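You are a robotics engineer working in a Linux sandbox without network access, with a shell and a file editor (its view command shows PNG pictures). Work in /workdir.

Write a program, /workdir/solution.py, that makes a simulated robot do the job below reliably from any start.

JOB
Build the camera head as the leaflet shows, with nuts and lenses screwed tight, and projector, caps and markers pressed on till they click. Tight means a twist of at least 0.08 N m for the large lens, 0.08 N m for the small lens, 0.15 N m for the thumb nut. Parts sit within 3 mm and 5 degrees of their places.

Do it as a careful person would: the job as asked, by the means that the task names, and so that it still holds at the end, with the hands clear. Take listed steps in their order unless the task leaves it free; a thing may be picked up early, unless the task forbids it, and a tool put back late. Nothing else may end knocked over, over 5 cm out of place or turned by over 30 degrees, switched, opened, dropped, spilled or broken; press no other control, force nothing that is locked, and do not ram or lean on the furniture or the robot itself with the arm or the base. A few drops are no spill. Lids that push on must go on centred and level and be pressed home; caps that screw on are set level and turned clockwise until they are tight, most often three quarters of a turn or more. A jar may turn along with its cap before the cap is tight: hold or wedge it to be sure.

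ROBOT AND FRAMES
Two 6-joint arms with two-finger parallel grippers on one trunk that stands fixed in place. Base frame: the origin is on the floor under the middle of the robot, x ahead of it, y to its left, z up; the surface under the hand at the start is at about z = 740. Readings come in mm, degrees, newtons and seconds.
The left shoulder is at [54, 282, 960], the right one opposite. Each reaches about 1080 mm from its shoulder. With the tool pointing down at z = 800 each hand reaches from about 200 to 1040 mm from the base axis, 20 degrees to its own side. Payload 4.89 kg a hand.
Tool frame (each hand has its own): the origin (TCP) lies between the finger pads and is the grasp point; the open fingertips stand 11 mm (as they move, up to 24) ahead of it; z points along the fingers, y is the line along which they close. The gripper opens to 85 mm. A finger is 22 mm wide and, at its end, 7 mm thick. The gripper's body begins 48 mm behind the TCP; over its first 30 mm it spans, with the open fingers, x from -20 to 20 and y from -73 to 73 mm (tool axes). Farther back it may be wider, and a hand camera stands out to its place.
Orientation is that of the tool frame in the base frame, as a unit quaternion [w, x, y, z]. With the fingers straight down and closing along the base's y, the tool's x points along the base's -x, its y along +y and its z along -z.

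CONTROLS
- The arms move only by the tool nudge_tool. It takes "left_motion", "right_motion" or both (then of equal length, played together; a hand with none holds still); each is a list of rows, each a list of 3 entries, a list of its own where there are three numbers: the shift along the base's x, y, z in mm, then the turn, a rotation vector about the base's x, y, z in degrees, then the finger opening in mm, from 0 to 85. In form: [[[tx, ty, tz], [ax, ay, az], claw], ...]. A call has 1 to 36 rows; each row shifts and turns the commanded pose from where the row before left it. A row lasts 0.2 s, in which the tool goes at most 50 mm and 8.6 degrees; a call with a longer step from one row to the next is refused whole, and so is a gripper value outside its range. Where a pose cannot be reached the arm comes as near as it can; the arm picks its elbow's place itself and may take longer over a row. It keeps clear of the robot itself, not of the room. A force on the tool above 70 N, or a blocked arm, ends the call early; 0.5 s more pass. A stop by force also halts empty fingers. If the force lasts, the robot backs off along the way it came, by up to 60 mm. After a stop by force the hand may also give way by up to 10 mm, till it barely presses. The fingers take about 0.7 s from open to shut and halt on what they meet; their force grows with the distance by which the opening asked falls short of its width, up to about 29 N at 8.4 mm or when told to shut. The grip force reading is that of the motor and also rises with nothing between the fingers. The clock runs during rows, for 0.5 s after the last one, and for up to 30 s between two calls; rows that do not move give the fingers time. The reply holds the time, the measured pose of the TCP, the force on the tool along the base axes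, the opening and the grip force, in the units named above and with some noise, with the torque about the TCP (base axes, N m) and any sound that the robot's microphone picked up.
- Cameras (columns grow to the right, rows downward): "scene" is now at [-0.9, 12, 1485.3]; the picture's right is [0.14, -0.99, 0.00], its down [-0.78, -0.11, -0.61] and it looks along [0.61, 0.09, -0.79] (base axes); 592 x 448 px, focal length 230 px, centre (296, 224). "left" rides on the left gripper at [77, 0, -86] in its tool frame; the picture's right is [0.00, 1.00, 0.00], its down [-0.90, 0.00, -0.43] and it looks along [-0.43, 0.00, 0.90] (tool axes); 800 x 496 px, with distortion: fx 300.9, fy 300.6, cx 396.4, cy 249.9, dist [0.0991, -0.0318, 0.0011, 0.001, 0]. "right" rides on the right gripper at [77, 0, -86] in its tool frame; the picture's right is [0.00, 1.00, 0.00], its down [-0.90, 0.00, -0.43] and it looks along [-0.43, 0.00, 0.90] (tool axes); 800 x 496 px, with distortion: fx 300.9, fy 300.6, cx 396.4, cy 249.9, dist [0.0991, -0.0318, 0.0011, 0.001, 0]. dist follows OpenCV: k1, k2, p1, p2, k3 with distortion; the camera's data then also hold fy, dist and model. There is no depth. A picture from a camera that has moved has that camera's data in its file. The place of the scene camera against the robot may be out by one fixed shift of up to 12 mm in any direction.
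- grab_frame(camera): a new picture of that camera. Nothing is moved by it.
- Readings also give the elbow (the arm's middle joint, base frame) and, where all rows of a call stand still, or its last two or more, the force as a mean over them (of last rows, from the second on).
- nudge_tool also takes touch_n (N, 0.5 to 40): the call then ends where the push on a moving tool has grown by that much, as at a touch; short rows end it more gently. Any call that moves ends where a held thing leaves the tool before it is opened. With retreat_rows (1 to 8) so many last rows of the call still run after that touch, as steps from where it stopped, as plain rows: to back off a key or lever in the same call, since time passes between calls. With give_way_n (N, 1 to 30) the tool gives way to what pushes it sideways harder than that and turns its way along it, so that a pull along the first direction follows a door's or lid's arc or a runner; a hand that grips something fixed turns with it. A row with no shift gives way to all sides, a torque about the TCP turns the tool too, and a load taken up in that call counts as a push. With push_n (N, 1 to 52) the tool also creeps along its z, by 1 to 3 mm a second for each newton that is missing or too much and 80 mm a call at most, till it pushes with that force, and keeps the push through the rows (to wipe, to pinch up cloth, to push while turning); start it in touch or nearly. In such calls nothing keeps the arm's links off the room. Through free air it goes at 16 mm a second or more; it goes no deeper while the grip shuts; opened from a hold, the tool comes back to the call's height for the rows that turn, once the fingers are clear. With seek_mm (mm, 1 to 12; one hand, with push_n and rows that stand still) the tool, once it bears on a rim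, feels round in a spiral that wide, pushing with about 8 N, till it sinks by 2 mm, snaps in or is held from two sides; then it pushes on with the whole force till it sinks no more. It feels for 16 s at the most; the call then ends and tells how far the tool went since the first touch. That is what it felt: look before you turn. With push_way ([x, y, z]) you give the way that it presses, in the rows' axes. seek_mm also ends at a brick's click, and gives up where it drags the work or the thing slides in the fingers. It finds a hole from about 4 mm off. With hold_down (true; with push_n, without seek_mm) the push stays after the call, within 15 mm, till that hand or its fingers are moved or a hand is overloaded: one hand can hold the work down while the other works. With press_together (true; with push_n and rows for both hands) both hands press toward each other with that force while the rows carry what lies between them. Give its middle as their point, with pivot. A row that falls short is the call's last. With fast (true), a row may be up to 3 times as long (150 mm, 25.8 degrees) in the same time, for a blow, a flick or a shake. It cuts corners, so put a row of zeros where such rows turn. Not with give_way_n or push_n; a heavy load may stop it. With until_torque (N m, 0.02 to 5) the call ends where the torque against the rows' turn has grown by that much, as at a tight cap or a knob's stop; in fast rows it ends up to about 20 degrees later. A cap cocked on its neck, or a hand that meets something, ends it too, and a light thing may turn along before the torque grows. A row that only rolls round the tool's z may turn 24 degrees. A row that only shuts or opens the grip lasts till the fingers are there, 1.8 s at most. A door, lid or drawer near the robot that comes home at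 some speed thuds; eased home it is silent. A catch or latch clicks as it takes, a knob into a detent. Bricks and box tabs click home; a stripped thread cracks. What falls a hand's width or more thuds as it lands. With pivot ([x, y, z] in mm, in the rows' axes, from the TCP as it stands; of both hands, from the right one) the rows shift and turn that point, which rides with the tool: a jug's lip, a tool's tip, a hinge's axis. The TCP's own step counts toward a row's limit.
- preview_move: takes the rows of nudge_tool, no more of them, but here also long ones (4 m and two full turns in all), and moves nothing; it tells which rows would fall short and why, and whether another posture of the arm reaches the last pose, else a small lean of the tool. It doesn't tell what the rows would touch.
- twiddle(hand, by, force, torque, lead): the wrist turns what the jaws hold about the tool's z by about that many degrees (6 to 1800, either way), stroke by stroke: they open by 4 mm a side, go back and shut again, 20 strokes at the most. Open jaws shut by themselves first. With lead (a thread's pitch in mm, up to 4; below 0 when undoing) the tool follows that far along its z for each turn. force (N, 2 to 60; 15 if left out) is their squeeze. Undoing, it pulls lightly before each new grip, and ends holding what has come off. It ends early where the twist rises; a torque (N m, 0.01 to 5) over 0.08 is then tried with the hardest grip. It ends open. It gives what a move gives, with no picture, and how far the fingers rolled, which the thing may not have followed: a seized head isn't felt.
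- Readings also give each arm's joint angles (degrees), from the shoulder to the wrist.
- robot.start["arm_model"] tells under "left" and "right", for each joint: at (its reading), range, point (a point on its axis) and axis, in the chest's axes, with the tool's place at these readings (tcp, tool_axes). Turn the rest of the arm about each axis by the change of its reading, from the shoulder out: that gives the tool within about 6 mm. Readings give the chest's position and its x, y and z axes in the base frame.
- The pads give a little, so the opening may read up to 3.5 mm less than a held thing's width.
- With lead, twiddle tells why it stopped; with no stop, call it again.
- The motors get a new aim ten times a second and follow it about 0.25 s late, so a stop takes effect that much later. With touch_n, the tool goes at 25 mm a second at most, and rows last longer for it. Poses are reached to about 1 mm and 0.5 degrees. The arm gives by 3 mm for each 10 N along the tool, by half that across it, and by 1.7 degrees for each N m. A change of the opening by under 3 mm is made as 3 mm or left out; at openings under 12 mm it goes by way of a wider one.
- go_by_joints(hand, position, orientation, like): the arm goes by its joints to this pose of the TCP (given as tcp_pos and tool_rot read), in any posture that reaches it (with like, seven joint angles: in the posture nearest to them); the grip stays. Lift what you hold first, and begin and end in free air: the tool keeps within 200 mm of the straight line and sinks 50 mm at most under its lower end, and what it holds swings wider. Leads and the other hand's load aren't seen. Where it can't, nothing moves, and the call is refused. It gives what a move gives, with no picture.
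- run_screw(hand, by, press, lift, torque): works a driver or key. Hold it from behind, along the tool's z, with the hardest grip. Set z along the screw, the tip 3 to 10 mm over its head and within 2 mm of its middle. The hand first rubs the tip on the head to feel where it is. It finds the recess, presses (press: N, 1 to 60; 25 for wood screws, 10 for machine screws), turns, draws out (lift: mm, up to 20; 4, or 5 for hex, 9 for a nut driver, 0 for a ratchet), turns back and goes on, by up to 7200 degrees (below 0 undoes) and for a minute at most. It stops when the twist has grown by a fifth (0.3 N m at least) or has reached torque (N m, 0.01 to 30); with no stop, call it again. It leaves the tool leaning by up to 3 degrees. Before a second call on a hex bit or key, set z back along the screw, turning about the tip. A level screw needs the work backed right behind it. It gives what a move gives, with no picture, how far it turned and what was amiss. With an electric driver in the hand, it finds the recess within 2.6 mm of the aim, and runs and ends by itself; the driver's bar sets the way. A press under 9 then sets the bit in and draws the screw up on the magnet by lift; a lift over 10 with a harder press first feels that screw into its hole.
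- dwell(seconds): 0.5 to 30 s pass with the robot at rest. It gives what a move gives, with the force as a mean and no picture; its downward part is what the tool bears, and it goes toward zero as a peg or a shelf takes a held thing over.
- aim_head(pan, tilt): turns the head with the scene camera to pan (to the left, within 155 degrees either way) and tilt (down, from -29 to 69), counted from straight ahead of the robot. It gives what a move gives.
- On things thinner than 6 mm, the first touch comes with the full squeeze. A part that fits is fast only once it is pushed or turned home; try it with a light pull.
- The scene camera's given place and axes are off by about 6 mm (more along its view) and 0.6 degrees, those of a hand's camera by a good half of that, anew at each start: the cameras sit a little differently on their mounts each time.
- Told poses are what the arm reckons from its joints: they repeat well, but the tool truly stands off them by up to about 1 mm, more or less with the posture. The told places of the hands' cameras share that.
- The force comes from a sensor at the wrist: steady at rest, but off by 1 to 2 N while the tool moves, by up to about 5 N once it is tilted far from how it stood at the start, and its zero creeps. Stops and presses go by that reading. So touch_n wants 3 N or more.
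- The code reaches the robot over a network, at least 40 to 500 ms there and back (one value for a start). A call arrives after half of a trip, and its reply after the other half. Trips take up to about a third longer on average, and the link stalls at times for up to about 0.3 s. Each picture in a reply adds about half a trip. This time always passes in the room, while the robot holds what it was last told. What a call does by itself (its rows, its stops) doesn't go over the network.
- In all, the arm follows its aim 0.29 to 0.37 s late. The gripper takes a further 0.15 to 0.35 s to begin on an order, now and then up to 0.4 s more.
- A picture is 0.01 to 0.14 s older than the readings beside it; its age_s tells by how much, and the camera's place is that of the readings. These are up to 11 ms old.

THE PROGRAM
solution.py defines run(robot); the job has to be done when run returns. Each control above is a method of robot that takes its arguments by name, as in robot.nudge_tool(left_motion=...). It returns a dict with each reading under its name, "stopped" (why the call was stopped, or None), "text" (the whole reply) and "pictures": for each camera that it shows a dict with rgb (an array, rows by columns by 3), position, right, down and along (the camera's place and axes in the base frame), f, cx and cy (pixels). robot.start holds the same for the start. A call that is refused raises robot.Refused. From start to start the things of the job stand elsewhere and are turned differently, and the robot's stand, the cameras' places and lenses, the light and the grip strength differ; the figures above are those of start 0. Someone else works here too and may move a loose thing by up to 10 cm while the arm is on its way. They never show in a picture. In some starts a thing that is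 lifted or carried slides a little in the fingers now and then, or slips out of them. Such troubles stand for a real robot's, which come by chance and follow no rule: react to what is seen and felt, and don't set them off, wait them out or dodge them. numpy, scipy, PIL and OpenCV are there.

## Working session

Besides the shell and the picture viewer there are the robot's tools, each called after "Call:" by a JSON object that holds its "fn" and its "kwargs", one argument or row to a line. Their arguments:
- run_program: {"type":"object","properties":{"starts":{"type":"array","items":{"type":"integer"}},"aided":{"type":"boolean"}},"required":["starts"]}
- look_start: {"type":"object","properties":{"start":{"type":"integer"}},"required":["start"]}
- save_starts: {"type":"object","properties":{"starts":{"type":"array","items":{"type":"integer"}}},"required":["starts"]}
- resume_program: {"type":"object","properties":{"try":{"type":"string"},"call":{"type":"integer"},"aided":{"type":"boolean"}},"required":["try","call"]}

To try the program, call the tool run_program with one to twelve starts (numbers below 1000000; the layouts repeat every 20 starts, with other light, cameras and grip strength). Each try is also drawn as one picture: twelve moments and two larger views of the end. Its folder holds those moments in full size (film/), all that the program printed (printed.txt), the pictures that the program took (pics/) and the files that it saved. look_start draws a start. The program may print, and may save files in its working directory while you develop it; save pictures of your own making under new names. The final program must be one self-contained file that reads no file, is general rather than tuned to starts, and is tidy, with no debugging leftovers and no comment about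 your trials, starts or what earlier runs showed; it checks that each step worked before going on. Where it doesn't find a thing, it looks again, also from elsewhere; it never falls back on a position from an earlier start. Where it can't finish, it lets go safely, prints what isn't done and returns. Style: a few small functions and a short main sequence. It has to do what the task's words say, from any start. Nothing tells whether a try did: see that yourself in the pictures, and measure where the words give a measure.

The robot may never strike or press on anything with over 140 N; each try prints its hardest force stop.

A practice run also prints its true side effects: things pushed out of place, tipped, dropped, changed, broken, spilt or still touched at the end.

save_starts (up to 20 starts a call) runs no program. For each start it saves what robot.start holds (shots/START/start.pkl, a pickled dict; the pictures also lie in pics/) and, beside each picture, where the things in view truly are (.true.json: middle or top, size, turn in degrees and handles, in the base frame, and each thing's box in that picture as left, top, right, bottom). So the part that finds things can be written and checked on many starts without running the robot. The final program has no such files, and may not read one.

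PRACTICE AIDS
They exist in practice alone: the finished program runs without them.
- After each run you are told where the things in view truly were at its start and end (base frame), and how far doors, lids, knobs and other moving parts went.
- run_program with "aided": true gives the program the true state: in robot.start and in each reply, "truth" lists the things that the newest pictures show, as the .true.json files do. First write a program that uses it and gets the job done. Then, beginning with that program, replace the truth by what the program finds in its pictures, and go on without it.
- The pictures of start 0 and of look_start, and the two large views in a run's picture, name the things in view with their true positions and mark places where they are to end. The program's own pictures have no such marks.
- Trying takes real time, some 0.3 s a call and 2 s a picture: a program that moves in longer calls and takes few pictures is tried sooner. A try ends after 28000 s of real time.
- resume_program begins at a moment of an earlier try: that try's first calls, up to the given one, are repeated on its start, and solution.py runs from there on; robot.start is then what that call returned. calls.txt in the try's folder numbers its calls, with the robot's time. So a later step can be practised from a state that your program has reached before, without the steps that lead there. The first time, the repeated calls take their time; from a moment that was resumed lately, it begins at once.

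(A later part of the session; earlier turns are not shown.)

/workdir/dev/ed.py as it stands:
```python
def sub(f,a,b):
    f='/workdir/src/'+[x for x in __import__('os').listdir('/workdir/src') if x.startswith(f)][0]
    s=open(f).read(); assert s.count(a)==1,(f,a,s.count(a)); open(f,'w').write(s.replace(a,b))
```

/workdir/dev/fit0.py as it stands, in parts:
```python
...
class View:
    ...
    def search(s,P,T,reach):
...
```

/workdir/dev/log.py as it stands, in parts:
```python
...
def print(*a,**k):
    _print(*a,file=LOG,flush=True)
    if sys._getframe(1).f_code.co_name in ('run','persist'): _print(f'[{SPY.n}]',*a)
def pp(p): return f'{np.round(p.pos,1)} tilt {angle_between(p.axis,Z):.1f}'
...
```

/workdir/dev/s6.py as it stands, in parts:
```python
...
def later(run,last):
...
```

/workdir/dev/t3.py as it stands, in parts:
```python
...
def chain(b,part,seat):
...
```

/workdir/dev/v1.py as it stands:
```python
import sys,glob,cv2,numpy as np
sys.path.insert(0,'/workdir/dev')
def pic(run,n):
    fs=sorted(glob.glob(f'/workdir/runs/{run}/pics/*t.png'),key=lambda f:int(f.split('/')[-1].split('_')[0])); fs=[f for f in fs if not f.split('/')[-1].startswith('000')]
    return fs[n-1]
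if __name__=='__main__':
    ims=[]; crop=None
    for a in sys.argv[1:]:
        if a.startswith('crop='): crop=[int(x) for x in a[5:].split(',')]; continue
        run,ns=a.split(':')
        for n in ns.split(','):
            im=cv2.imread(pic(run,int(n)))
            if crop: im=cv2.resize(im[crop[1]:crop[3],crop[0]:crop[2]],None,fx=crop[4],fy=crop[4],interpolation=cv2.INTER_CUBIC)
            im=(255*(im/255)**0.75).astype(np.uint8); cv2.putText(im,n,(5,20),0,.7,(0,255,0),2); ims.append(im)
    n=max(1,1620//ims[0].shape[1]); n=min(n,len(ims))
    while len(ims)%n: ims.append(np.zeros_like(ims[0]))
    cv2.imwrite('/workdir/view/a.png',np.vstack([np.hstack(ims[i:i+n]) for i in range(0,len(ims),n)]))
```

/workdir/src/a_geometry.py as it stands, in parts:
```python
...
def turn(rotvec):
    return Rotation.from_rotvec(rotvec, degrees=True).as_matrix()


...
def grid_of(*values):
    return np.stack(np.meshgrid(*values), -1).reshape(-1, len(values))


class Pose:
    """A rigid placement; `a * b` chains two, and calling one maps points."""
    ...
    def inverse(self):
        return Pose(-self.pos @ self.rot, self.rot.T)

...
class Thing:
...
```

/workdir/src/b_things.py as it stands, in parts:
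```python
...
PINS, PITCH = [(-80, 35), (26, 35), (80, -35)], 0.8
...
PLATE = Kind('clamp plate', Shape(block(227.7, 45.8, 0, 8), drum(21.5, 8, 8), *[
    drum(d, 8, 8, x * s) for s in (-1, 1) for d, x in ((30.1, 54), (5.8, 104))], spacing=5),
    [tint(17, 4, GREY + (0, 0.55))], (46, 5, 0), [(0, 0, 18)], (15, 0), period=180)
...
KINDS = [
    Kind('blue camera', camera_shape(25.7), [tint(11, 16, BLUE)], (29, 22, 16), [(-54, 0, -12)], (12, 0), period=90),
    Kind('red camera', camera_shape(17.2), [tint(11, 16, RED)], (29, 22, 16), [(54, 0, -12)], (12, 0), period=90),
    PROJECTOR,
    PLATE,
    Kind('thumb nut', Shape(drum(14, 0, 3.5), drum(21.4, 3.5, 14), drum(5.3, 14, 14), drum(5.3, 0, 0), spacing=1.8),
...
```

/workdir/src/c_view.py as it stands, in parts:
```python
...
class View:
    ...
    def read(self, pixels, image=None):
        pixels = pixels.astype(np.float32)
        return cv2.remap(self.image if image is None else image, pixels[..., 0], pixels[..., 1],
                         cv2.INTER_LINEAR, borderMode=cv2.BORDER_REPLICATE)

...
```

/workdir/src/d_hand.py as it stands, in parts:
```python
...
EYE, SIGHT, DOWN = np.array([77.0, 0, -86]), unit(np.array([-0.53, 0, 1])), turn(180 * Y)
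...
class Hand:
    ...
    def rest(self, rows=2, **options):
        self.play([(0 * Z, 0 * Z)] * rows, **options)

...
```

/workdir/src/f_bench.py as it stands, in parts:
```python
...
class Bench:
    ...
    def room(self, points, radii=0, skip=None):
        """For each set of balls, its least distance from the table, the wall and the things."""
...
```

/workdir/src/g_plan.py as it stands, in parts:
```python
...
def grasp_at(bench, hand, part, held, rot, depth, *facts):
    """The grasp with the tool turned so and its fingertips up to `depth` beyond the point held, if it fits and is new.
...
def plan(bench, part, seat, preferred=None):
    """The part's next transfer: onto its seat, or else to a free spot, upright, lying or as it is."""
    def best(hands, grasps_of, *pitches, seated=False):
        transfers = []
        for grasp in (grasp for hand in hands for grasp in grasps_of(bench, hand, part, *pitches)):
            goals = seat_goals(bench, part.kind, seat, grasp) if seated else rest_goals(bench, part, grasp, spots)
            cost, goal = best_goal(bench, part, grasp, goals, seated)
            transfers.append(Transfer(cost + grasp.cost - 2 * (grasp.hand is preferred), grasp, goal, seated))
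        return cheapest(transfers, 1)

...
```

```bash
cd /workdir && cp solution.py keep/v025.py && f(){ grep -v "match_frame\|    match \|inspect pic" runs/025_start$1/log.txt | grep -B$3 -A$4 -m1 "$2" | cut -c1-210; echo; }; f 82 "slipped" 6 5; f 85 "did not close" 4 0; f 92 "slipped" 5 24; f 97 "no tracking" 2 4;  f 58 "not in its place" 14 10; cd dev; python3 v1.py 025_start82:65,66
```

```text
  inspected right [ 711.4 -207.2  761.1] tilt 0 TRUE d[ 0.6 -0.8 -0.1] tilt 0
  take call 142 pitch 0 least 42 open 62 cost 0.3 grip [ 0.   0.  21.5]
    take pic48 q0.52 e94 d[-0.5  0.4  0.2] a0.2 TRUE d[ 1.1 -1.2 -0.2] tilt 0
    grip pic49 q0.32 best0.67 d[0.4 0.3 4.3] a0.2 w46.0 TRUE d[0.6 0.9 0.9] tilt 0
    grip pic50 q0.64 best0.64 d[-0.  0. -0.] a0.0 w46.0 TRUE d[0.8 0.8 0.9] tilt 0
      [153] nudge {} z 832.1 F [-0.1, -0.2, 1.0] Tz 0.0 w 34.0 stopped in row 3 (right hand): the held thing left the tool
the clamp plate slipped out of the fingers; looking again
  survey call 183 t 459 frame [660.3  67.1 762. ] tilt 0.0 missing []
     clamp plate [594.  94. 744.] 1 | large lens [615. 251. 768.] 0 | small lens [802. 428. 756.] 0 | large lens cap [769. 509. 746.] 0 | small lens cap [468. 263. 745.] 0 | tracking marker [ 662. -274.  756.] 
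== clamp plate [ 0.  0. 18.] call 183 t 459 cpu 171
  inspected left [594.   93.5 744.3] tilt 0 TRUE d[ 1.   0.5 -0.3] tilt 0
the clamp plate is out of reach; looking again

== small lens [54.  0. 25.] call 248 t 941 cpu 98
  inspected left [840.9 273.9 755.9] tilt 0 TRUE d[1.1 0.1 0.1] tilt 0
  take call 252 pitch 0 least 24 open 44 cost 0.0 grip [ 0.   0.  33.4]
    take pic71 q0.64 e74 d[ 0.5 -0.1 -0. ] a0.0 TRUE d[0.6 0.2 0.1] tilt 0
the fingers did not close on the small lens; looking again

== dot projector [  0.   0. -12.] call 96 t 226 cpu 88
  inspected left [820.8  78.5 749.8] tilt 90 TRUE d[1.2 0.5 0.2] tilt 90
  take call 100 pitch 90 least 16 open 36 cost 0.5 grip [27.   0.  15.8]
    take pic39 q0.48 e39 d[ 0.4 -0.4 -0. ] a0.2 TRUE d[0.8 1.  0.2] tilt 90
      [107] nudge {} z 827.9 F [0.2, 0.0, -0.7] Tz 0.01 w 0.0 stopped in row 20 (left hand): the held thing left the tool
the dot projector slipped out of the fingers; looking again
  survey call 138 t 298 frame [624.9 -39.9 762. ] tilt 0.0 missing []
     clamp plate [ 809. -265.  762.] 0 | large lens cap [911. 228. 745.] 0 | large lens [667.  51. 760.] 0 | thumb nut [ 513. -287.  747.] 0 | small lens [807. -37. 756.] 0 | tracking marker [ 593. -170.  749.]
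== dot projector [  0.   0. -12.] call 138 t 298 cpu 156
  inspected left [819.2  91.3 749.6] tilt 90 TRUE d[1.8 0.7 0.4] tilt 90
  take call 142 pitch 45 least 16 open 36 cost 2.6 grip [13.4  0.  37.6]
    take pic56 q0.41 e32 d[-0.6  1.5 -0. ] a0.2 TRUE d[ 2.3 -0.8  0.4] tilt 90
    grip pic57 q0.24 best0.29 d[-0.4 -1.2 -0. ] a0.1 w19.6 TRUE d[0.6 0.7 1.3] tilt 1
      [154] nudge {'touch_n': 3.5} z 775.4 F [-1.1, 1.1, 0.8] Tz -0.06 w 19.6 stopped in row 11 (left hand): touch
    lowered to -0.8 off [0.2 0.4] at [825. 100. 740.]
  inspected left [824.4 100.4 759.8] tilt 0 TRUE d[1.6 0.6 0.2] tilt 0
  take call 160 pitch 0 least 16 open 36 cost 0.0 grip [ 0.   0.  43.8]
    take pic60 q0.54 e44 d[ 0.3 -0.4 -0. ] a0.1 TRUE d[1.4 1.  0.2] tilt 0
      [167] nudge {} z 846.2 F [0.4, 0.1, -0.9] Tz 0.01 w 0.0 stopped in row 5 (left hand): the held thing left the tool
the dot projector slipped out of the fingers; looking again
  survey call 198 t 435 frame [625.1 -39.9 762. ] tilt 0.0 missing []
     clamp plate [ 809. -265.  761.] 0 | large lens cap [911. 228. 745.] 0 | large lens [667.  51. 760.] 0 | tracking marker [ 593. -169.  748.] 85 | small lens [807. -37. 756.] 0 | thumb nut [ 513. -287.  747.
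== dot projector [  0.   0. -12.] call 198 t 435 cpu 232
the dot projector is not where it was; looking again
    match_seated pic98 q0.10 e-0 d[0.5 0.3 2.4] a0.7 TRUE d[173.3  28.6 -23.9] tilt 90
  search_frame pic98 [] | true: [(array([-171.,  -41.,  -12.]), 90)]
  survey call 250 t 569 frame [625.3 -39.9 762. ] tilt 0.0 missing []
     clamp plate [ 809. -265.  762.] 0 | large lens cap [911. 228. 745.] 0 | large lens [667.  51. 760.] 0 | thumb nut [ 514. -287.  747.] 0 | thumb nut [ 572. -309.  747.] 0 | tracking marker [781. -91. 748.] 
== dot projector [  0.   0. -12.] call 250 t 569 cpu 300
  inspected left [797.4 -11.9 750.1] tilt 90 TRUE d[ 1.6  0.9 -0.1] tilt 90

      [510] nudge {'push_n': 18} z 813.4 F [-2.0, 2.8, 16.5] Tz 0.03 w 18.8 heard: snap
== tracking marker [ 80. -35.   0.] call 512 t 1599 cpu 217
no tracking marker was found; looking again
    match_seated pic161 q0.04 e-4 d[-0.3 -0.4 -1. ] a4.7 TRUE d[69.1 54.  -1. ] tilt 0
  search_frame pic161 [] | true: [(array([27., 34., 22.]), 0), (array([ 240., -118.,  -14.]), 85), (array([-79.,  34.,  22.]), 0)]
  survey call 559 t 1676 frame [827.9  86.5 762. ] tilt 0.0 missing []
     tracking marker [ 712. -154.  748.] 85

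  take call 463 pitch 0 least 15 open 35 cost 0.0 grip [ 0.   0.  51.3]
    take pic127 q0.48 e25 d[-0.1 -0.  -0. ] a0.0 TRUE d[ 0.8 -0.7 -0.4] tilt 0
    grip pic128 q0.51 best0.56 d[0.7 0.6 0. ] a0.4 w18.7 TRUE d[-2.1 -0.4 -0.3] tilt 0
    grip pic129 q0.42 best0.45 d[-0.  0.  0.] a0.1 w18.7 TRUE d[-1.9 -0.7  0. ] tilt 1
      [476] nudge {'touch_n': 3.5} z 823.0 F [0.8, -0.7, 0.3] Tz -0.01 w 18.7 stopped in row 10 (right hand): touch
    lowered to 9.8 off [-0.6 -0.4] at [779.4 -66.8 762. ]
      [477] nudge {'push_n': 10, 'seek_mm': 4, 'push_way': [0, 0, -1]} z 817.9 F [4.0, -3.9, 6.5] Tz -0.04 w 18.7 the right tool went since the first touch: [-0.3, -4.5, -5.1]
      [478] nudge {'push_n': 8} z 817.9 F [4.5, -4.8, 8.2] Tz -0.05 w 18.7 
      [479] nudge {'push_n': 13} z 817.8 F [1.8, -3.6, 12.3] Tz -0.04 w 18.7 
      [480] nudge {'push_n': 18} z 817.8 F [0.2, -3.9, 18.1] Tz -0.04 w 18.7 
      [485] nudge {'push_n': 15} z 795.6 F [-4.1, -0.7, 7.1] Tz -0.02 w 0.0 
      [486] nudge {'push_n': 25} z 795.5 F [-9.6, -3.8, 23.9] Tz 0.0 w 0.0 
      [487] nudge {'push_n': 35} z 795.5 F [-13.3, -5.4, 35.3] Tz 0.01 w 0.0 
    match_seated pic131 q0.04 e-5 d[ 0.3 -0.2  4. ] a0.1 TRUE d[-64.7  26.  -42. ] tilt 85
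the tracking marker is not in its place; looking again
    match_seated pic153 q0.03 e-5 d[-1.6  0.  -2.7] a1.2 TRUE d[-62.8  25.3 -35.3] tilt 85
  search_frame pic153 [] | true: [(array([-65., 103., -14.]), 85), (array([-467.,  187.,  -14.]), 85)]
  survey call 540 t 1806 frame [826.3   7.4 762. ] tilt 0.0 missing []
     tracking marker [ 659. -439.  748.] 85 | tracking marker [714. -42. 748.] 85 | tracking marker [ 569. -425.  748.] 85
== tracking marker [-80.  35.   0.] call 540 t 1806 cpu 295
  inspected right [715.  -40.4 748.1] tilt 85 TRUE d[ 0.  -0.6 -0.1] tilt 85
  take call 545 pitch 45 least 15 open 35 cost 2.1 grip [-19.9   0.   44. ]
    take pic156 q0.48 e23 d[0.5 1.5 0. ] a0.0 TRUE d[-0.5 -2.1 -0.1] tilt 85
    grip pic157 q0.24 best0.31 d[-0.5  0.7  0. ] a0.2 w18.7 TRUE d[-1.  -0.6  0.4] tilt 0
      [557] nudge {'touch_n': 3.5} z 784.9 F [-0.7, -1.0, 2.4] Tz -0.14 w 18.7 stopped in row 11 (right hand): touch
```

View /workdir/view/a.png

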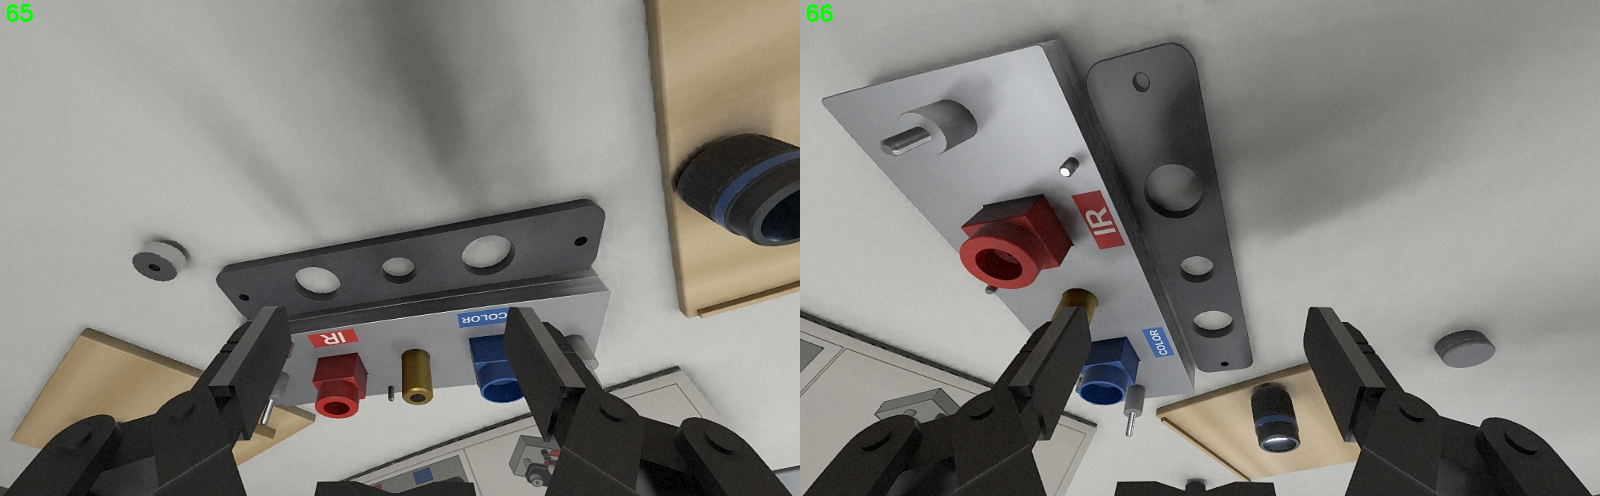

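```bash
cd /workdir && grep -A3 "did not close" runs/025_start85/log.txt | grep -v match_frame | cut -c1-200; grep -A1 "survey call" runs/025_start85/log.txt | tail -1 | cut -c1-300; cat > dev/t6.py <<'EOF'
import glob,re,collections
H=collections.defaultdict(list)
for f in sorted(glob.glob('/workdir/runs/02[2-9]_start*/log.txt')+glob.glob('/workdir/runs/0[3-9]*_start*/log.txt')):
    L=open(f).read().split('\n'); kind=None
    for i,l in enumerate(L):
        if l.startswith('=='): kind=l[3:l.index('[')].strip()
        m=re.match(r'\s+lowered to (\S+) .* at \[(.*)\]',l)
        if m and any('grip pic' in x for x in L[i-3:i]) and any('match_frame' in x for x in L[i-4:i]):
            h=float(m[1]); nxt=L[i+1]
            if 'seek_mm' in nxt:
                w=re.search(r'first touch: \[(.*?)\]',nxt); rest=[]
                for x in L[i+1:]:
                    if x.startswith('==') or 'lowered' in x: break
                    rest.append(x)
                print(f.split('/')[-2],kind,h,w and w[1],'snap' if any('snap' in x for x in rest) else '', 'TROUBLE' if any('looking again' in x for x in rest) else '', 'AGAIN' if 'lowered' in x else '')
            else: H[kind].append(h)
for k,v in H.items(): v.sort(); print(k,len(v),v[:3],v[len(v)//2],v[-4:])
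EOF
python3 dev/t6.py
```

```text
the fingers did not close on the small lens; looking again
  survey call 289 t 997 frame [710.5  40.4 762. ] tilt 0.0 missing []
     large lens cap [552. 142. 745.] 0 | small lens [910. 285. 756.] 0 | tracking marker [627. 102. 748.] 85 | small lens cap [742. 465. 745.] 0 | tracking marker [ 605. -106.  748.] 85 | tracking mar
== small lens [54.  0. 25.] call 289 t 997 cpu 135
     large lens cap [552. 142. 745.] 0 | small lens [910. 285. 756.] 0 | tracking marker [627. 102. 748.] 85 | small lens cap [742. 465. 745.] 0 | tracking marker [ 605. -106.  748.] 85 | tracking marker [ 584. -151.  748.] 85
022_start12 red camera 10.7 -0.5, -1.1, 0.1   
022_start12 small lens cap 4.4 -0.1, -0.2, -1.0 snap  
022_start12 tracking marker 10.1 -1.5, -0.4, -9.9 snap  
022_start12 tracking marker 7.8 -1.8, -2.1, -3.3 snap  
022_start14 dot projector 11.4 0.0, 0.1, -9.6 snap  
022_start14 large lens cap 5.6 -2.9, -2.4, 0.0 snap  
022_start14 small lens cap 5.5 -3.2, 1.3, 0.3 snap  
022_start14 tracking marker 7.9 0.4, -1.1, -0.3 snap  
022_start14 tracking marker 8.8 0.9, 0.5, -1.2 snap  
022_start14 tracking marker 8.6 -0.2, -2.2, -2.7 snap  
022_start21 blue camera 11.6 0.3, 0.7, 0.2   
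022_start21 dot projector 10.0 1.4, 0.4, 0.2 snap  
022_start21 large lens 7.9 -2.6, -0.3, 0.1  TROUBLE AGAIN
022_start21 tracking marker 6.1 -0.1, -0.3, -0.2 snap  
022_start23 blue camera 11.2 -0.2, 0.5, -11.3   
022_start23 dot projector 11.2 -1.1, 1.1, 0.1 snap  
022_start23 clamp plate 14.0 -1.0, -0.2, -5.9  TROUBLE 
022_start23 large lens cap 5.3 -2.7, -1.5, 0.2 snap  
022_start23 tracking marker 8.2 -0.7, -1.2, -1.5 snap  
022_start23 tracking marker 9.4 -0.8, -0.3, -9.3 snap  
022_start26 clamp plate 10.8 -2.4, -1.4, -0.2  TROUBLE 
022_start26 small lens cap 4.5 0.1, 0.0, -0.8 snap  
022_start26 tracking marker 5.5 -0.6, -0.4, 0.1 snap  
022_start28 blue camera 11.9 0.7, -1.4, -11.9   
022_start28 red camera 11.3 0.1, -0.8, -11.4   
022_start28 tracking marker 10.2 -0.7, 1.4, -9.9 snap  
022_start28 tracking marker 8.6 -1.6, -0.5, -2.6 snap  
022_start31 red camera 7.5 -0.9, 0.1, 0.3   
022_start31 clamp plate 13.4 -0.8, 0.5, -10.8   
022_start31 tracking marker 7.9 -2.2, -0.9, -2.2 snap  
022_start31 tracking marker 5.2 -0.2, -1.0, -2.4 snap  
022_start35 blue camera 11.9 0.9, 0.6, -11.8   
022_start35 dot projector 11.0 0.0, -0.6, -9.9 snap  
022_start35 clamp plate 13.2 1.6, -1.1, -0.2   
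022_start36 red camera 12.1 0.7, 0.9, -11.8   
022_start37 clamp plate 14.8 -0.9, 0.3, -14.7   
022_start37 thumb nut 6.5 2.4, 0.9, -0.6   
022_start37 tracking marker 7.9 4.1, -0.5, -0.3 snap  
022_start38 blue camera 11.9 0.0, 0.0, -11.1   
022_start38 dot projector 10.6 0.9, 0.9, 0.2 snap  
022_start38 clamp plate 14.3 1.8, 3.5, -1.6  TROUBLE 
022_start38 clamp plate 14.8 2.3, 1.0, -0.1   
022_start38 small lens cap 6.5 1.6, 2.1, -3.9 snap  
022_start38 tracking marker 7.0 0.5, 1.0, 0.0 snap  
022_start38 tracking marker 5.0 0.0, -0.6, -2.2 snap  
023_start42 blue camera 11.7 -0.5, 1.3, -12.0   
023_start42 clamp plate 10.4 1.0, -0.8, -9.2   
023_start42 small lens 4.8 0.9, -0.5, 0.0   
023_start45 red camera 10.2 0.5, 1.6, 0.2   
023_start45 clamp plate 15.4 1.1, 0.3, -7.6   AGAIN
023_start45 clamp plate 15.0 0.6, 0.6, -7.6   AGAIN
023_start45 clamp plate 16.1 0.0, 2.6, -3.9  TROUBLE AGAIN
023_start45 clamp plate 15.2 1.5, 0.6, -15.5   
023_start45 thumb nut 6.9 -0.7, -0.3, -0.4   
023_start45 large lens cap 5.2 -1.2, -2.2, 0.0 snap  
023_start45 small lens cap 5.1 -0.3, 0.2, -1.0 snap  
023_start45 tracking marker 8.3 -1.9, -1.9, -2.4 snap  
023_start47 red camera 9.6 -1.5, 0.5, -0.4   
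023_start47 clamp plate 14.4 0.1, -1.1, -6.0   AGAIN
023_start47 clamp plate 15.4 0.0, -1.4, -15.0   
023_start49 blue camera 12.2 0.7, 0.1, -0.2   
023_start49 dot projector 11.3 -0.1, -0.2, -9.5 snap  
023_start49 tracking marker 5.3 -1.4, -0.9, 0.1 snap  
023_start49 tracking marker 8.1 -0.6, -1.2, 0.2 snap  
023_start50 dot projector 11.7 1.2, 0.5, 0.2 snap  
023_start50 clamp plate 10.2 -0.5, -1.4, -9.5   
023_start50 large lens cap 4.8 -0.4, -0.1, -0.7 snap  
023_start53 blue camera 10.7 0.5, -1.1, 0.2   
023_start53 dot projector 13.5 0.3, 0.1, -9.8 snap  
023_start53 large lens cap 7.9 -0.7, 0.7, -1.3 snap  
023_start53 tracking marker 8.4 -1.0, -1.5, -2.1 snap  
023_start53 tracking marker 6.6 0.0, -2.1, -0.2 snap  
023_start55 dot projector 11.6 0.2, 1.9, 0.2 snap  
023_start55 clamp plate 6.3 -0.9, 1.5, -0.2   AGAIN
023_start55 clamp plate 13.5 -0.5, 1.4, -0.1   
023_start55 large lens cap 5.2 -2.7, -1.4, 0.1 snap  
023_start55 tracking marker 8.1 -1.3, -0.4, -1.3 snap  
023_start56 dot projector 10.6 -0.9, 1.1, 0.1 snap  
023_start56 clamp plate 13.5 -1.6, -1.8, -6.1   AGAIN
023_start56 clamp plate 14.0 -0.5, -1.0, -11.5   
023_start59 blue camera 12.7 0.4, -1.3, -12.0   
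023_start59 dot projector 10.1 1.3, 0.2, 0.1 snap  
023_start59 thumb nut 6.5 -1.3, -2.3, -2.6   
023_start59 large lens cap 6.1 -1.2, -2.7, 0.5 snap  
023_start59 tracking marker 9.4 -1.0, -3.3, -1.0 snap  
024_start60 red camera 11.6 0.7, 0.0, -11.8   
024_start60 dot projector 10.3 -0.8, 1.0, 0.0 snap  
024_start60 clamp plate 14.2 -0.3, 3.4, -3.8   AGAIN
024_start60 clamp plate 10.0 -3.0, 1.8, -0.3   
024_start60 tracking marker 8.3 1.8, -0.8, -0.8 snap  
024_start63 dot projector 10.2 0.6, -0.8, 0.1 snap  
024_start63 clamp plate 14.8 -0.9, -1.5, -15.6   
024_start66 blue camera 10.9 -0.1, -0.8, -0.1   
024_start66 tracking marker 8.3 0.0, 0.2, -7.3 snap  
024_start66 tracking marker 7.7 0.4, -2.4, -2.4 snap  
024_start67 clamp plate 10.4 -2.7, -2.1, -2.2   AGAIN
024_start67 clamp plate 14.8 -0.3, 2.6, -11.3   
024_start69 blue camera 12.3 -3.1, -0.3, -12.0   
024_start69 dot projector 12.2 -0.9, -0.9, -12.4 snap  
024_start69 large lens cap 5.4 -3.4, -0.8, 0.2 snap  
024_start69 tracking marker 8.9 -0.7, 0.3, -2.7 snap  
024_start69 tracking marker 9.0 0.6, 0.1, -3.2 snap  
024_start70 red camera 5.2 -2.9, 1.3, 0.0   
024_start70 clamp plate 11.0 -1.7, -1.6, -10.8   
024_start70 large lens cap 4.6 1.2, -0.8, -0.6 snap  
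024_start71 red camera 7.4 0.6, 1.7, 0.2   
024_start71 clamp plate 15.6 0.1, 1.5, -14.9   
024_start73 blue camera 11.0 0.3, 1.7, 0.2   
024_start73 large lens cap 9.8 -0.8, 1.7, -4.6 snap  
024_start73 small lens cap 4.5 0.9, -0.3, -6.0 snap  
024_start73 tracking marker 9.8 0.7, -1.7, -10.1 snap  
024_start73 tracking marker 8.8 2.3, -1.4, -3.1 snap  
024_start75 dot projector 10.5 0.0, 1.3, 0.2 snap  
024_start75 clamp plate 15.0 -0.8, 2.4, -4.2   AGAIN
024_start75 clamp plate 14.6 -0.2, 0.3, -11.4   
024_start75 tracking marker 5.0 0.2, 1.8, -0.2 snap  
024_start76 blue camera 8.0 0.9, 0.8, 0.3   
024_start76 clamp plate 10.6 1.4, 2.5, -0.1   
024_start78 blue camera 11.8 0.6, -0.4, -0.1   AGAIN
024_start78 blue camera 11.6 0.6, -9.3, -0.1   AGAIN
024_start78 blue camera 11.2 0.9, -0.5, -11.9   
024_start78 clamp plate 6.9 -0.8, 0.5, -8.8   
024_start79 blue camera 11.2 -0.4, 2.6, 0.2   
024_start79 red camera 7.5 0.6, 0.1, 0.3   
024_start79 dot projector 9.5 -0.6, -1.0, -0.5 snap  
024_start79 large lens cap 5.8 0.3, -0.1, -0.8 snap  
024_start79 tracking marker 8.9 1.5, -4.3, -0.9 snap  
024_start79 tracking marker 9.7 2.2, -0.5, -10.3 snap  
025_start58 clamp plate 14.1 3.5, 2.2, -6.9   
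025_start58 tracking marker 9.8 -0.3, -4.5, -5.1  TROUBLE 
025_start81 blue camera 11.4 -1.2, -1.7, 0.3   
025_start81 red camera 10.8 -1.0, 2.2, 0.0   
025_start81 large lens cap 5.9 -0.7, 0.1, -4.9 snap  
025_start81 small lens cap 5.2 -0.2, -0.1, -4.2 snap  
025_start81 tracking marker 8.2 -0.9, -4.2, 0.1 snap  
025_start81 tracking marker 8.7 0.0, -3.6, -2.1 snap  
025_start82 blue camera 11.3 -3.8, -2.4, -0.2   
025_start83 blue camera 11.1 1.9, 0.9, 0.2   
025_start83 dot projector 10.7 1.1, 0.6, 0.1 snap  
025_start83 clamp plate 14.8 0.6, 1.2, -0.1   
025_start83 tracking marker 8.2 -1.9, -1.7, -1.4 snap  
025_start83 tracking marker 9.1 -1.7, 0.8, -2.3 snap  
025_start84 blue camera 12.7 -1.6, -1.6, -11.9   
025_start84 small lens cap 5.3 0.4, 1.9, 0.4 snap  
025_start84 tracking marker 9.3 -0.8, -2.0, 0.2 snap  
025_start84 tracking marker 8.7 0.9, 0.8, -2.0 snap  
025_start85 red camera 9.6 0.9, 2.3, 0.0   
025_start85 dot projector 11.0 -1.8, 0.4, 0.3 snap  
025_start85 clamp plate 11.2 1.8, -1.5, -10.6   
025_start85 tracking marker 8.2 -0.8, 0.1, 0.3 snap  
025_start85 tracking marker 8.3 1.4, -1.8, -0.6 snap  
025_start88 blue camera 10.9 -1.4, -0.8, 0.2   
025_start88 small lens cap 5.7 0.4, -3.6, 0.2 snap  
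025_start88 tracking marker 10.1 1.7, 0.9, -10.3 snap  
025_start88 tracking marker 7.8 -3.5, 1.1, -3.1 snap  
025_start92 blue camera 8.6 0.0, 0.1, 0.2   
025_start92 red camera 10.5 -1.0, 1.3, 0.4   
025_start92 dot projector 9.5 -1.7, 1.4, 0.0 snap  
025_start92 thumb nut 6.8 -0.4, 1.3, -4.4   
025_start92 large lens cap 5.6 -0.3, 1.3, -0.8 snap  
025_start92 small lens cap 5.9 0.1, 0.8, -4.4 snap  
025_start92 tracking marker 9.3 0.5, -1.0, -2.6 snap  
025_start92 tracking marker 9.3 2.3, 1.8, -2.4 snap  
025_start94 dot projector 10.8 1.3, 1.5, 0.2 snap  
025_start94 clamp plate 14.0 2.8, 0.0, -10.9   
025_start94 large lens cap 5.4 -2.2, -0.6, 0.1 snap  
025_start94 small lens cap 7.0 -0.2, 3.0, 0.3 snap  
025_start97 dot projector 10.7 1.5, 1.6, 0.2 snap  
025_start97 clamp plate 15.1 -1.4, -1.0, -6.1   AGAIN
025_start97 clamp plate 12.8 -2.1, -2.1, -4.7   AGAIN
025_start97 clamp plate 14.7 0.0, -0.7, -12.5   
025_start97 large lens 7.4 0.4, 0.2, 0.1   AGAIN
025_start97 tracking marker 8.4 -2.9, 1.7, -1.5 snap  
025_start98 clamp plate 10.9 1.5, 3.8, -2.4   AGAIN
025_start98 clamp plate 13.9 -0.3, 1.0, -5.2   AGAIN
025_start98 large lens cap 5.8 -2.1, -2.6, 0.3 snap  
025_start98 small lens cap 5.2 -1.2, -0.3, -0.8 snap  
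025_start99 blue camera 11.2 0.3, 1.5, 0.3   
025_start99 thumb nut 7.0 0.2, 0.4, -1.3   
025_start99 tracking marker 8.6 0.9, -0.2, -6.7 snap  
025_start99 tracking marker 7.9 1.1, -4.0, -1.2 snap  
blue camera 24 [-0.4, -0.3, -0.2] 0.2 [0.5, 0.5, 0.5, 0.6]
dot projector 23 [0.7, 0.8, 0.9] 1.3 [1.6, 1.6, 1.7, 2.7]
clamp plate 19 [-0.4, -0.4, -0.2] 0.1 [0.4, 0.5, 0.5, 0.7]
thumb nut 76 [4.0, 4.3, 4.3] 4.8 [5.4, 6.4, 6.4, 6.5]
large lens 40 [2.1, 3.0, 3.1] 3.5 [3.7, 3.8, 3.9, 4.4]
small lens 39 [2.9, 3.1, 3.2] 3.4 [3.7, 3.8, 3.9, 4.0]
large lens cap 25 [0.9, 1.0, 1.0] 1.5 [1.8, 1.8, 2.1, 2.9]
tracking marker 67 [0.7, 0.8, 0.8] 1.3 [1.8, 1.8, 1.9, 3.4]
red camera 33 [-1.0, -0.4, -0.4] -0.1 [0.2, 0.3, 0.3, 1.4]
small lens cap 28 [-0.0, 0.1, 0.6] 1.3 [1.6, 1.7, 1.7, 1.8]
```

```bash
cd /workdir && cat > dev/t7.py <<'EOF'
import glob,re,collections
C=collections.Counter(); HS=collections.defaultdict(list)
for f in sorted(glob.glob('/workdir/runs/02[2-9]_start*/log.txt')+glob.glob('/workdir/runs/0[3-9]*_start*/log.txt')):
    for blk in open(f).read().split('\n== ')[1:]:
        kind=blk[:blk.index('[')].strip()
        if not any(w in kind for w in ('cap','marker','proj')) or 'lowered' not in blk: continue
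        t=blk[blk.rindex('touch\n    lowered') if 'touch\n    lowered' in blk else 0:]; pre=blk[:len(blk)-len(t)].split('\n')[-1]
        h=float(re.search(r'lowered to (\S+)',t)[1]); z0=re.search(r' z (\S+) F',pre)
        P=re.findall(r"\{'push_n': (\d+)(.*?)\} z (\S+) F .* w (\S+)(.*)",t)
        if not P or not z0: continue
        hs=[(p[0],round(h+float(p[2])-float(z0[1]),1),float(p[3])<3,'snap' in p[4]) for p in P]
        C[kind,hs[-1][0],hs[-1][2],hs[-1][3]]+=1
        if any(x[2] for x in hs) or not hs[-1][3]: print(f.split('/')[-2],kind,[x[:2] for x in hs if not x[2]][-1:],hs[-1])
        if 'seek' in P[0][1] and hs[-1][3]: HS[kind].append(hs[0][1])
print(sorted(C.items()))
for k,v in HS.items(): print(k,sorted(v)[-6:])
EOF
python3 dev/t7.py
```

```text
022_start21 tracking marker [('18', 1.0)] ('15', 15.6, True, True)
022_start21 tracking marker [('18', -1.9)] ('25', 15.7, True, True)
022_start23 tracking marker [('18', -1.0)] ('15', 17.0, True, True)
022_start26 tracking marker [('18', -0.1)] ('15', 17.9, True, True)
022_start31 tracking marker [('18', -1.9)] ('15', 16.2, True, True)
022_start35 dot projector [('18', 1.0)] ('25', 19.5, True, True)
022_start38 tracking marker [('18', -0.9)] ('15', 17.2, True, True)
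022_start38 tracking marker [('18', -1.5)] ('15', 16.3, True, True)
023_start45 tracking marker [('18', -1.3)] ('15', 16.0, True, True)
023_start47 dot projector [('18', 0.4)] ('25', 20.5, True, True)
023_start49 dot projector [('18', 1.2)] ('15', 21.0, True, True)
023_start55 tracking marker [('18', -1.0)] ('25', 16.4, True, True)
024_start60 tracking marker [('18', 0.0)] ('15', 16.1, True, True)
024_start66 tracking marker [('18', -1.5)] ('15', 17.0, True, True)
024_start69 tracking marker [('18', -1.6)] ('25', 16.4, True, True)
024_start73 dot projector [('18', 0.4)] ('15', 19.8, True, True)
024_start73 tracking marker [('18', -1.9)] ('15', 16.7, True, True)
024_start78 dot projector [('18', 0.6)] ('25', 19.0, True, True)
025_start58 tracking marker [('18', 4.6)] ('35', -17.7, True, False)
025_start81 tracking marker [('18', -1.2)] ('15', 16.4, True, True)
025_start83 tracking marker [('18', -0.9)] ('25', 17.2, True, True)
025_start83 tracking marker [('18', -1.3)] ('15', 16.7, True, True)
025_start85 tracking marker [('18', -0.5)] ('15', 16.3, True, True)
025_start88 dot projector [('18', 0.5)] ('15', 20.4, True, True)
025_start88 tracking marker [('18', -2.1)] ('15', 16.1, True, True)
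025_start92 tracking marker [('18', -1.5)] ('15', 16.4, True, True)
025_start92 tracking marker [('18', -1.7)] ('15', 15.7, True, True)
025_start97 tracking marker [('18', -0.6)] ('15', 17.3, True, True)
[(('dot projector', '10', False, True), 1), (('dot projector', '13', False, True), 1), (('dot projector', '15', True, True), 3), (('dot projector', '18', False, True), 36), (('dot projector', '25', True, True), 3), (('large lens cap', '10', False, True), 6), (('large lens cap', '13', False, True), 31), (('large lens cap', '8', False, True), 3), (('small lens cap', '10', False, True), 7), (('small lens cap', '13', False, True), 33), (('tracking marker', '10', False, True), 6), (('tracking marker', '13', False, True), 2), (('tracking marker', '15', True, True), 17), (('tracking marker', '18', False, True), 85), (('tracking marker', '25', True, True), 4), (('tracking marker', '35', True, False), 1), (('tracking marker', '8', False, True), 1)]
small lens cap [0.5, 1.3, 1.4, 1.5, 1.6, 1.7]
tracking marker [0.9, 1.0, 1.2, 1.3, 1.4, 1.5]
dot projector [1.4, 1.4, 1.5, 1.6, 2.1, 3.8]
large lens cap [1.3, 1.3, 1.7, 1.9, 2.0, 2.3]
```

```bash
cd /workdir/dev && python3 - <<'EOF'
from ed import sub
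sub('g',"""def can_be_raised(""","""def hole_grasps(bench, hand, part):
    \"\"\"Grasps of the clamp plate with one finger in a lens hole, for when there is no room on one side of it.\"\"\"
    for x, y, yaw in grid_of([-54, 54], [-16.6, 16.6], [0, 180]) if part.kind is PLATE else []:
        yield from grasp_at(bench, hand, part, part.pose([x, y, 5]), part.pose.rot @ turn(yaw * Z) @ DOWN, 5, 15, 4, part.pose.rot)


def can_be_raised(""")
sub('g',"""                 or best(bench.hands, rough_grasps))""","""                 or best(bench.hands, rough_grasps)
                 or best(bench.hands, hole_grasps))""")
sub('b',"[(x, y, 0) for x, y in PINS], (10, 3), lying","[(x, y, 0) for x, y in PINS], (10, 1), lying")
sub('h',"for yaw in (0, 0.4, -0.4):","for yaw in (0, 0.4, -0.4, 0.8, -0.8):")
sub('h',"in up to three tries","in up to five tries")
EOF
cat > t8.py <<'EOF'
from t3 import *
b,views,close=later('025_start82',64); b.mounted=[Thing(k.shape,b.frame.pose*Pose(k.seats[0]),k) for k in KINDS[:3]]
p=b.loose[0]; home=p.pose; t0=time.time(); print(pp(p.pose),b.frame.pose.inverse()(p.middle)); print(chain(b,p,PLATE.seats[0]),time.time()-t0)
for name,pose in [('tight',Pose([0,67.2,-22])),('tight-',Pose([20,-67.2,-22])),('lean',Pose([0,-60,-9],turn(30*X))),('steep',Pose([0,-52,-1],turn(65*X))),('ontop',Pose([0,15,33],turn(10*Z))),('ontop2',Pose([10,-30,16],turn(40*X))),('across',Pose([0,-60,0],turn(90*Z)@turn(-12*Y)))]:
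    p.pose=b.frame.pose*pose; t0=time.time(); b.tried=[]
    try: t=plan(b,p,PLATE.seats[0]); print(name,t.grasp.width,t.seated,round(t.cost,1),f'{time.time()-t0:.0f}s')
    except Trouble as e: print(name,e,f'{time.time()-t0:.0f}s')
EOF
python3 t8.py
```

```text
[594.19  93.85 740.27] yaw 70.87 axis [ 0.017 -0.008  1.   ] [ -3.2849702  -71.13833923 -17.72687358]
rR0:0.3@[575. 100.] > r0:2.4@[660.  67.] 15.94307804107666
tight 15 False 0.9 14s
tight- 15 False 0.5 14s
lean the clamp plate is out of reach 12s
steep the clamp plate is out of reach 12s
ontop 46 True 0.6 1s
ontop2 the clamp plate is out of reach 22s
across 46 True 0.6 1s
```

```bash
cd /workdir/dev && python3 - <<'EOF'
from ed import sub
sub('g',"bench.room(skin + 2 * Z, 0, part) > 1.5","bench.room(skin + 4 * Z, 0, part) > 1.5")
sub('g','''def hole_grasps(bench, hand, part):
    """Grasps of the clamp plate with one finger in a lens hole, for when there is no room on one side of it."""
    for x, y, yaw in grid_of([-54, 54], [-16.6, 16.6], [0, 180]) if part.kind is PLATE else []:
        yield from grasp_at(bench, hand, part, part.pose([x, y, 5]), part.pose.rot @ turn(yaw * Z) @ DOWN, 5, 15, 4, part.pose.rot)
''','''def rim_grasps(bench, hand, part):
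    """Grasps of the clamp plate by one rim: with a finger in a lens hole or, where it leans steeply, by its faces."""
    for x, y, yaw in grid_of([-1, 1], [-1, 1], [0, 180]) if part.kind is PLATE else []:
        for held, roll, depth, width in (([54 * x, 16.6 * y, 5], 0, 5, 15), ([27 * x, 17 * y, 4], -90 * y, 8, 8)):
            rot = part.pose.rot @ turn(roll * X) @ turn(yaw * Z) @ DOWN
            yield from grasp_at(bench, hand, part, part.pose(held), rot, depth, width, 2, part.pose.rot)
''')
sub('g',"hole_grasps))","rim_grasps))")
EOF
python3 t8.py
```

```text
[594.19  93.85 740.27] yaw 70.87 axis [ 0.017 -0.008  1.   ] [ -3.2849702  -71.13833923 -17.72687358]
rR0:0.3@[575. 100.] > r0:2.4@[660.  67.] 15.912866592407227
tight 15 False 0.9 14s
tight- 15 False 0.5 15s
lean 15 False 0.8 12s
steep the clamp plate is out of reach 14s
ontop 46 True 0.6 1s
ontop2 53.87295588329299 False 7.7 11s
across 46 True 0.6 1s
```

```bash
cd /workdir && ls && wc -l src/*.py
```

```text
dev
keep
layouts.txt
pics
runs
shots
solution.py
src
start0
view
  193 src/a_geometry.py
   69 src/b_things.py
  138 src/c_view.py
  119 src/d_hand.py
  258 src/e_search.py
  203 src/f_bench.py
  194 src/g_plan.py
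  282 src/h_job.py
 1456 total
```

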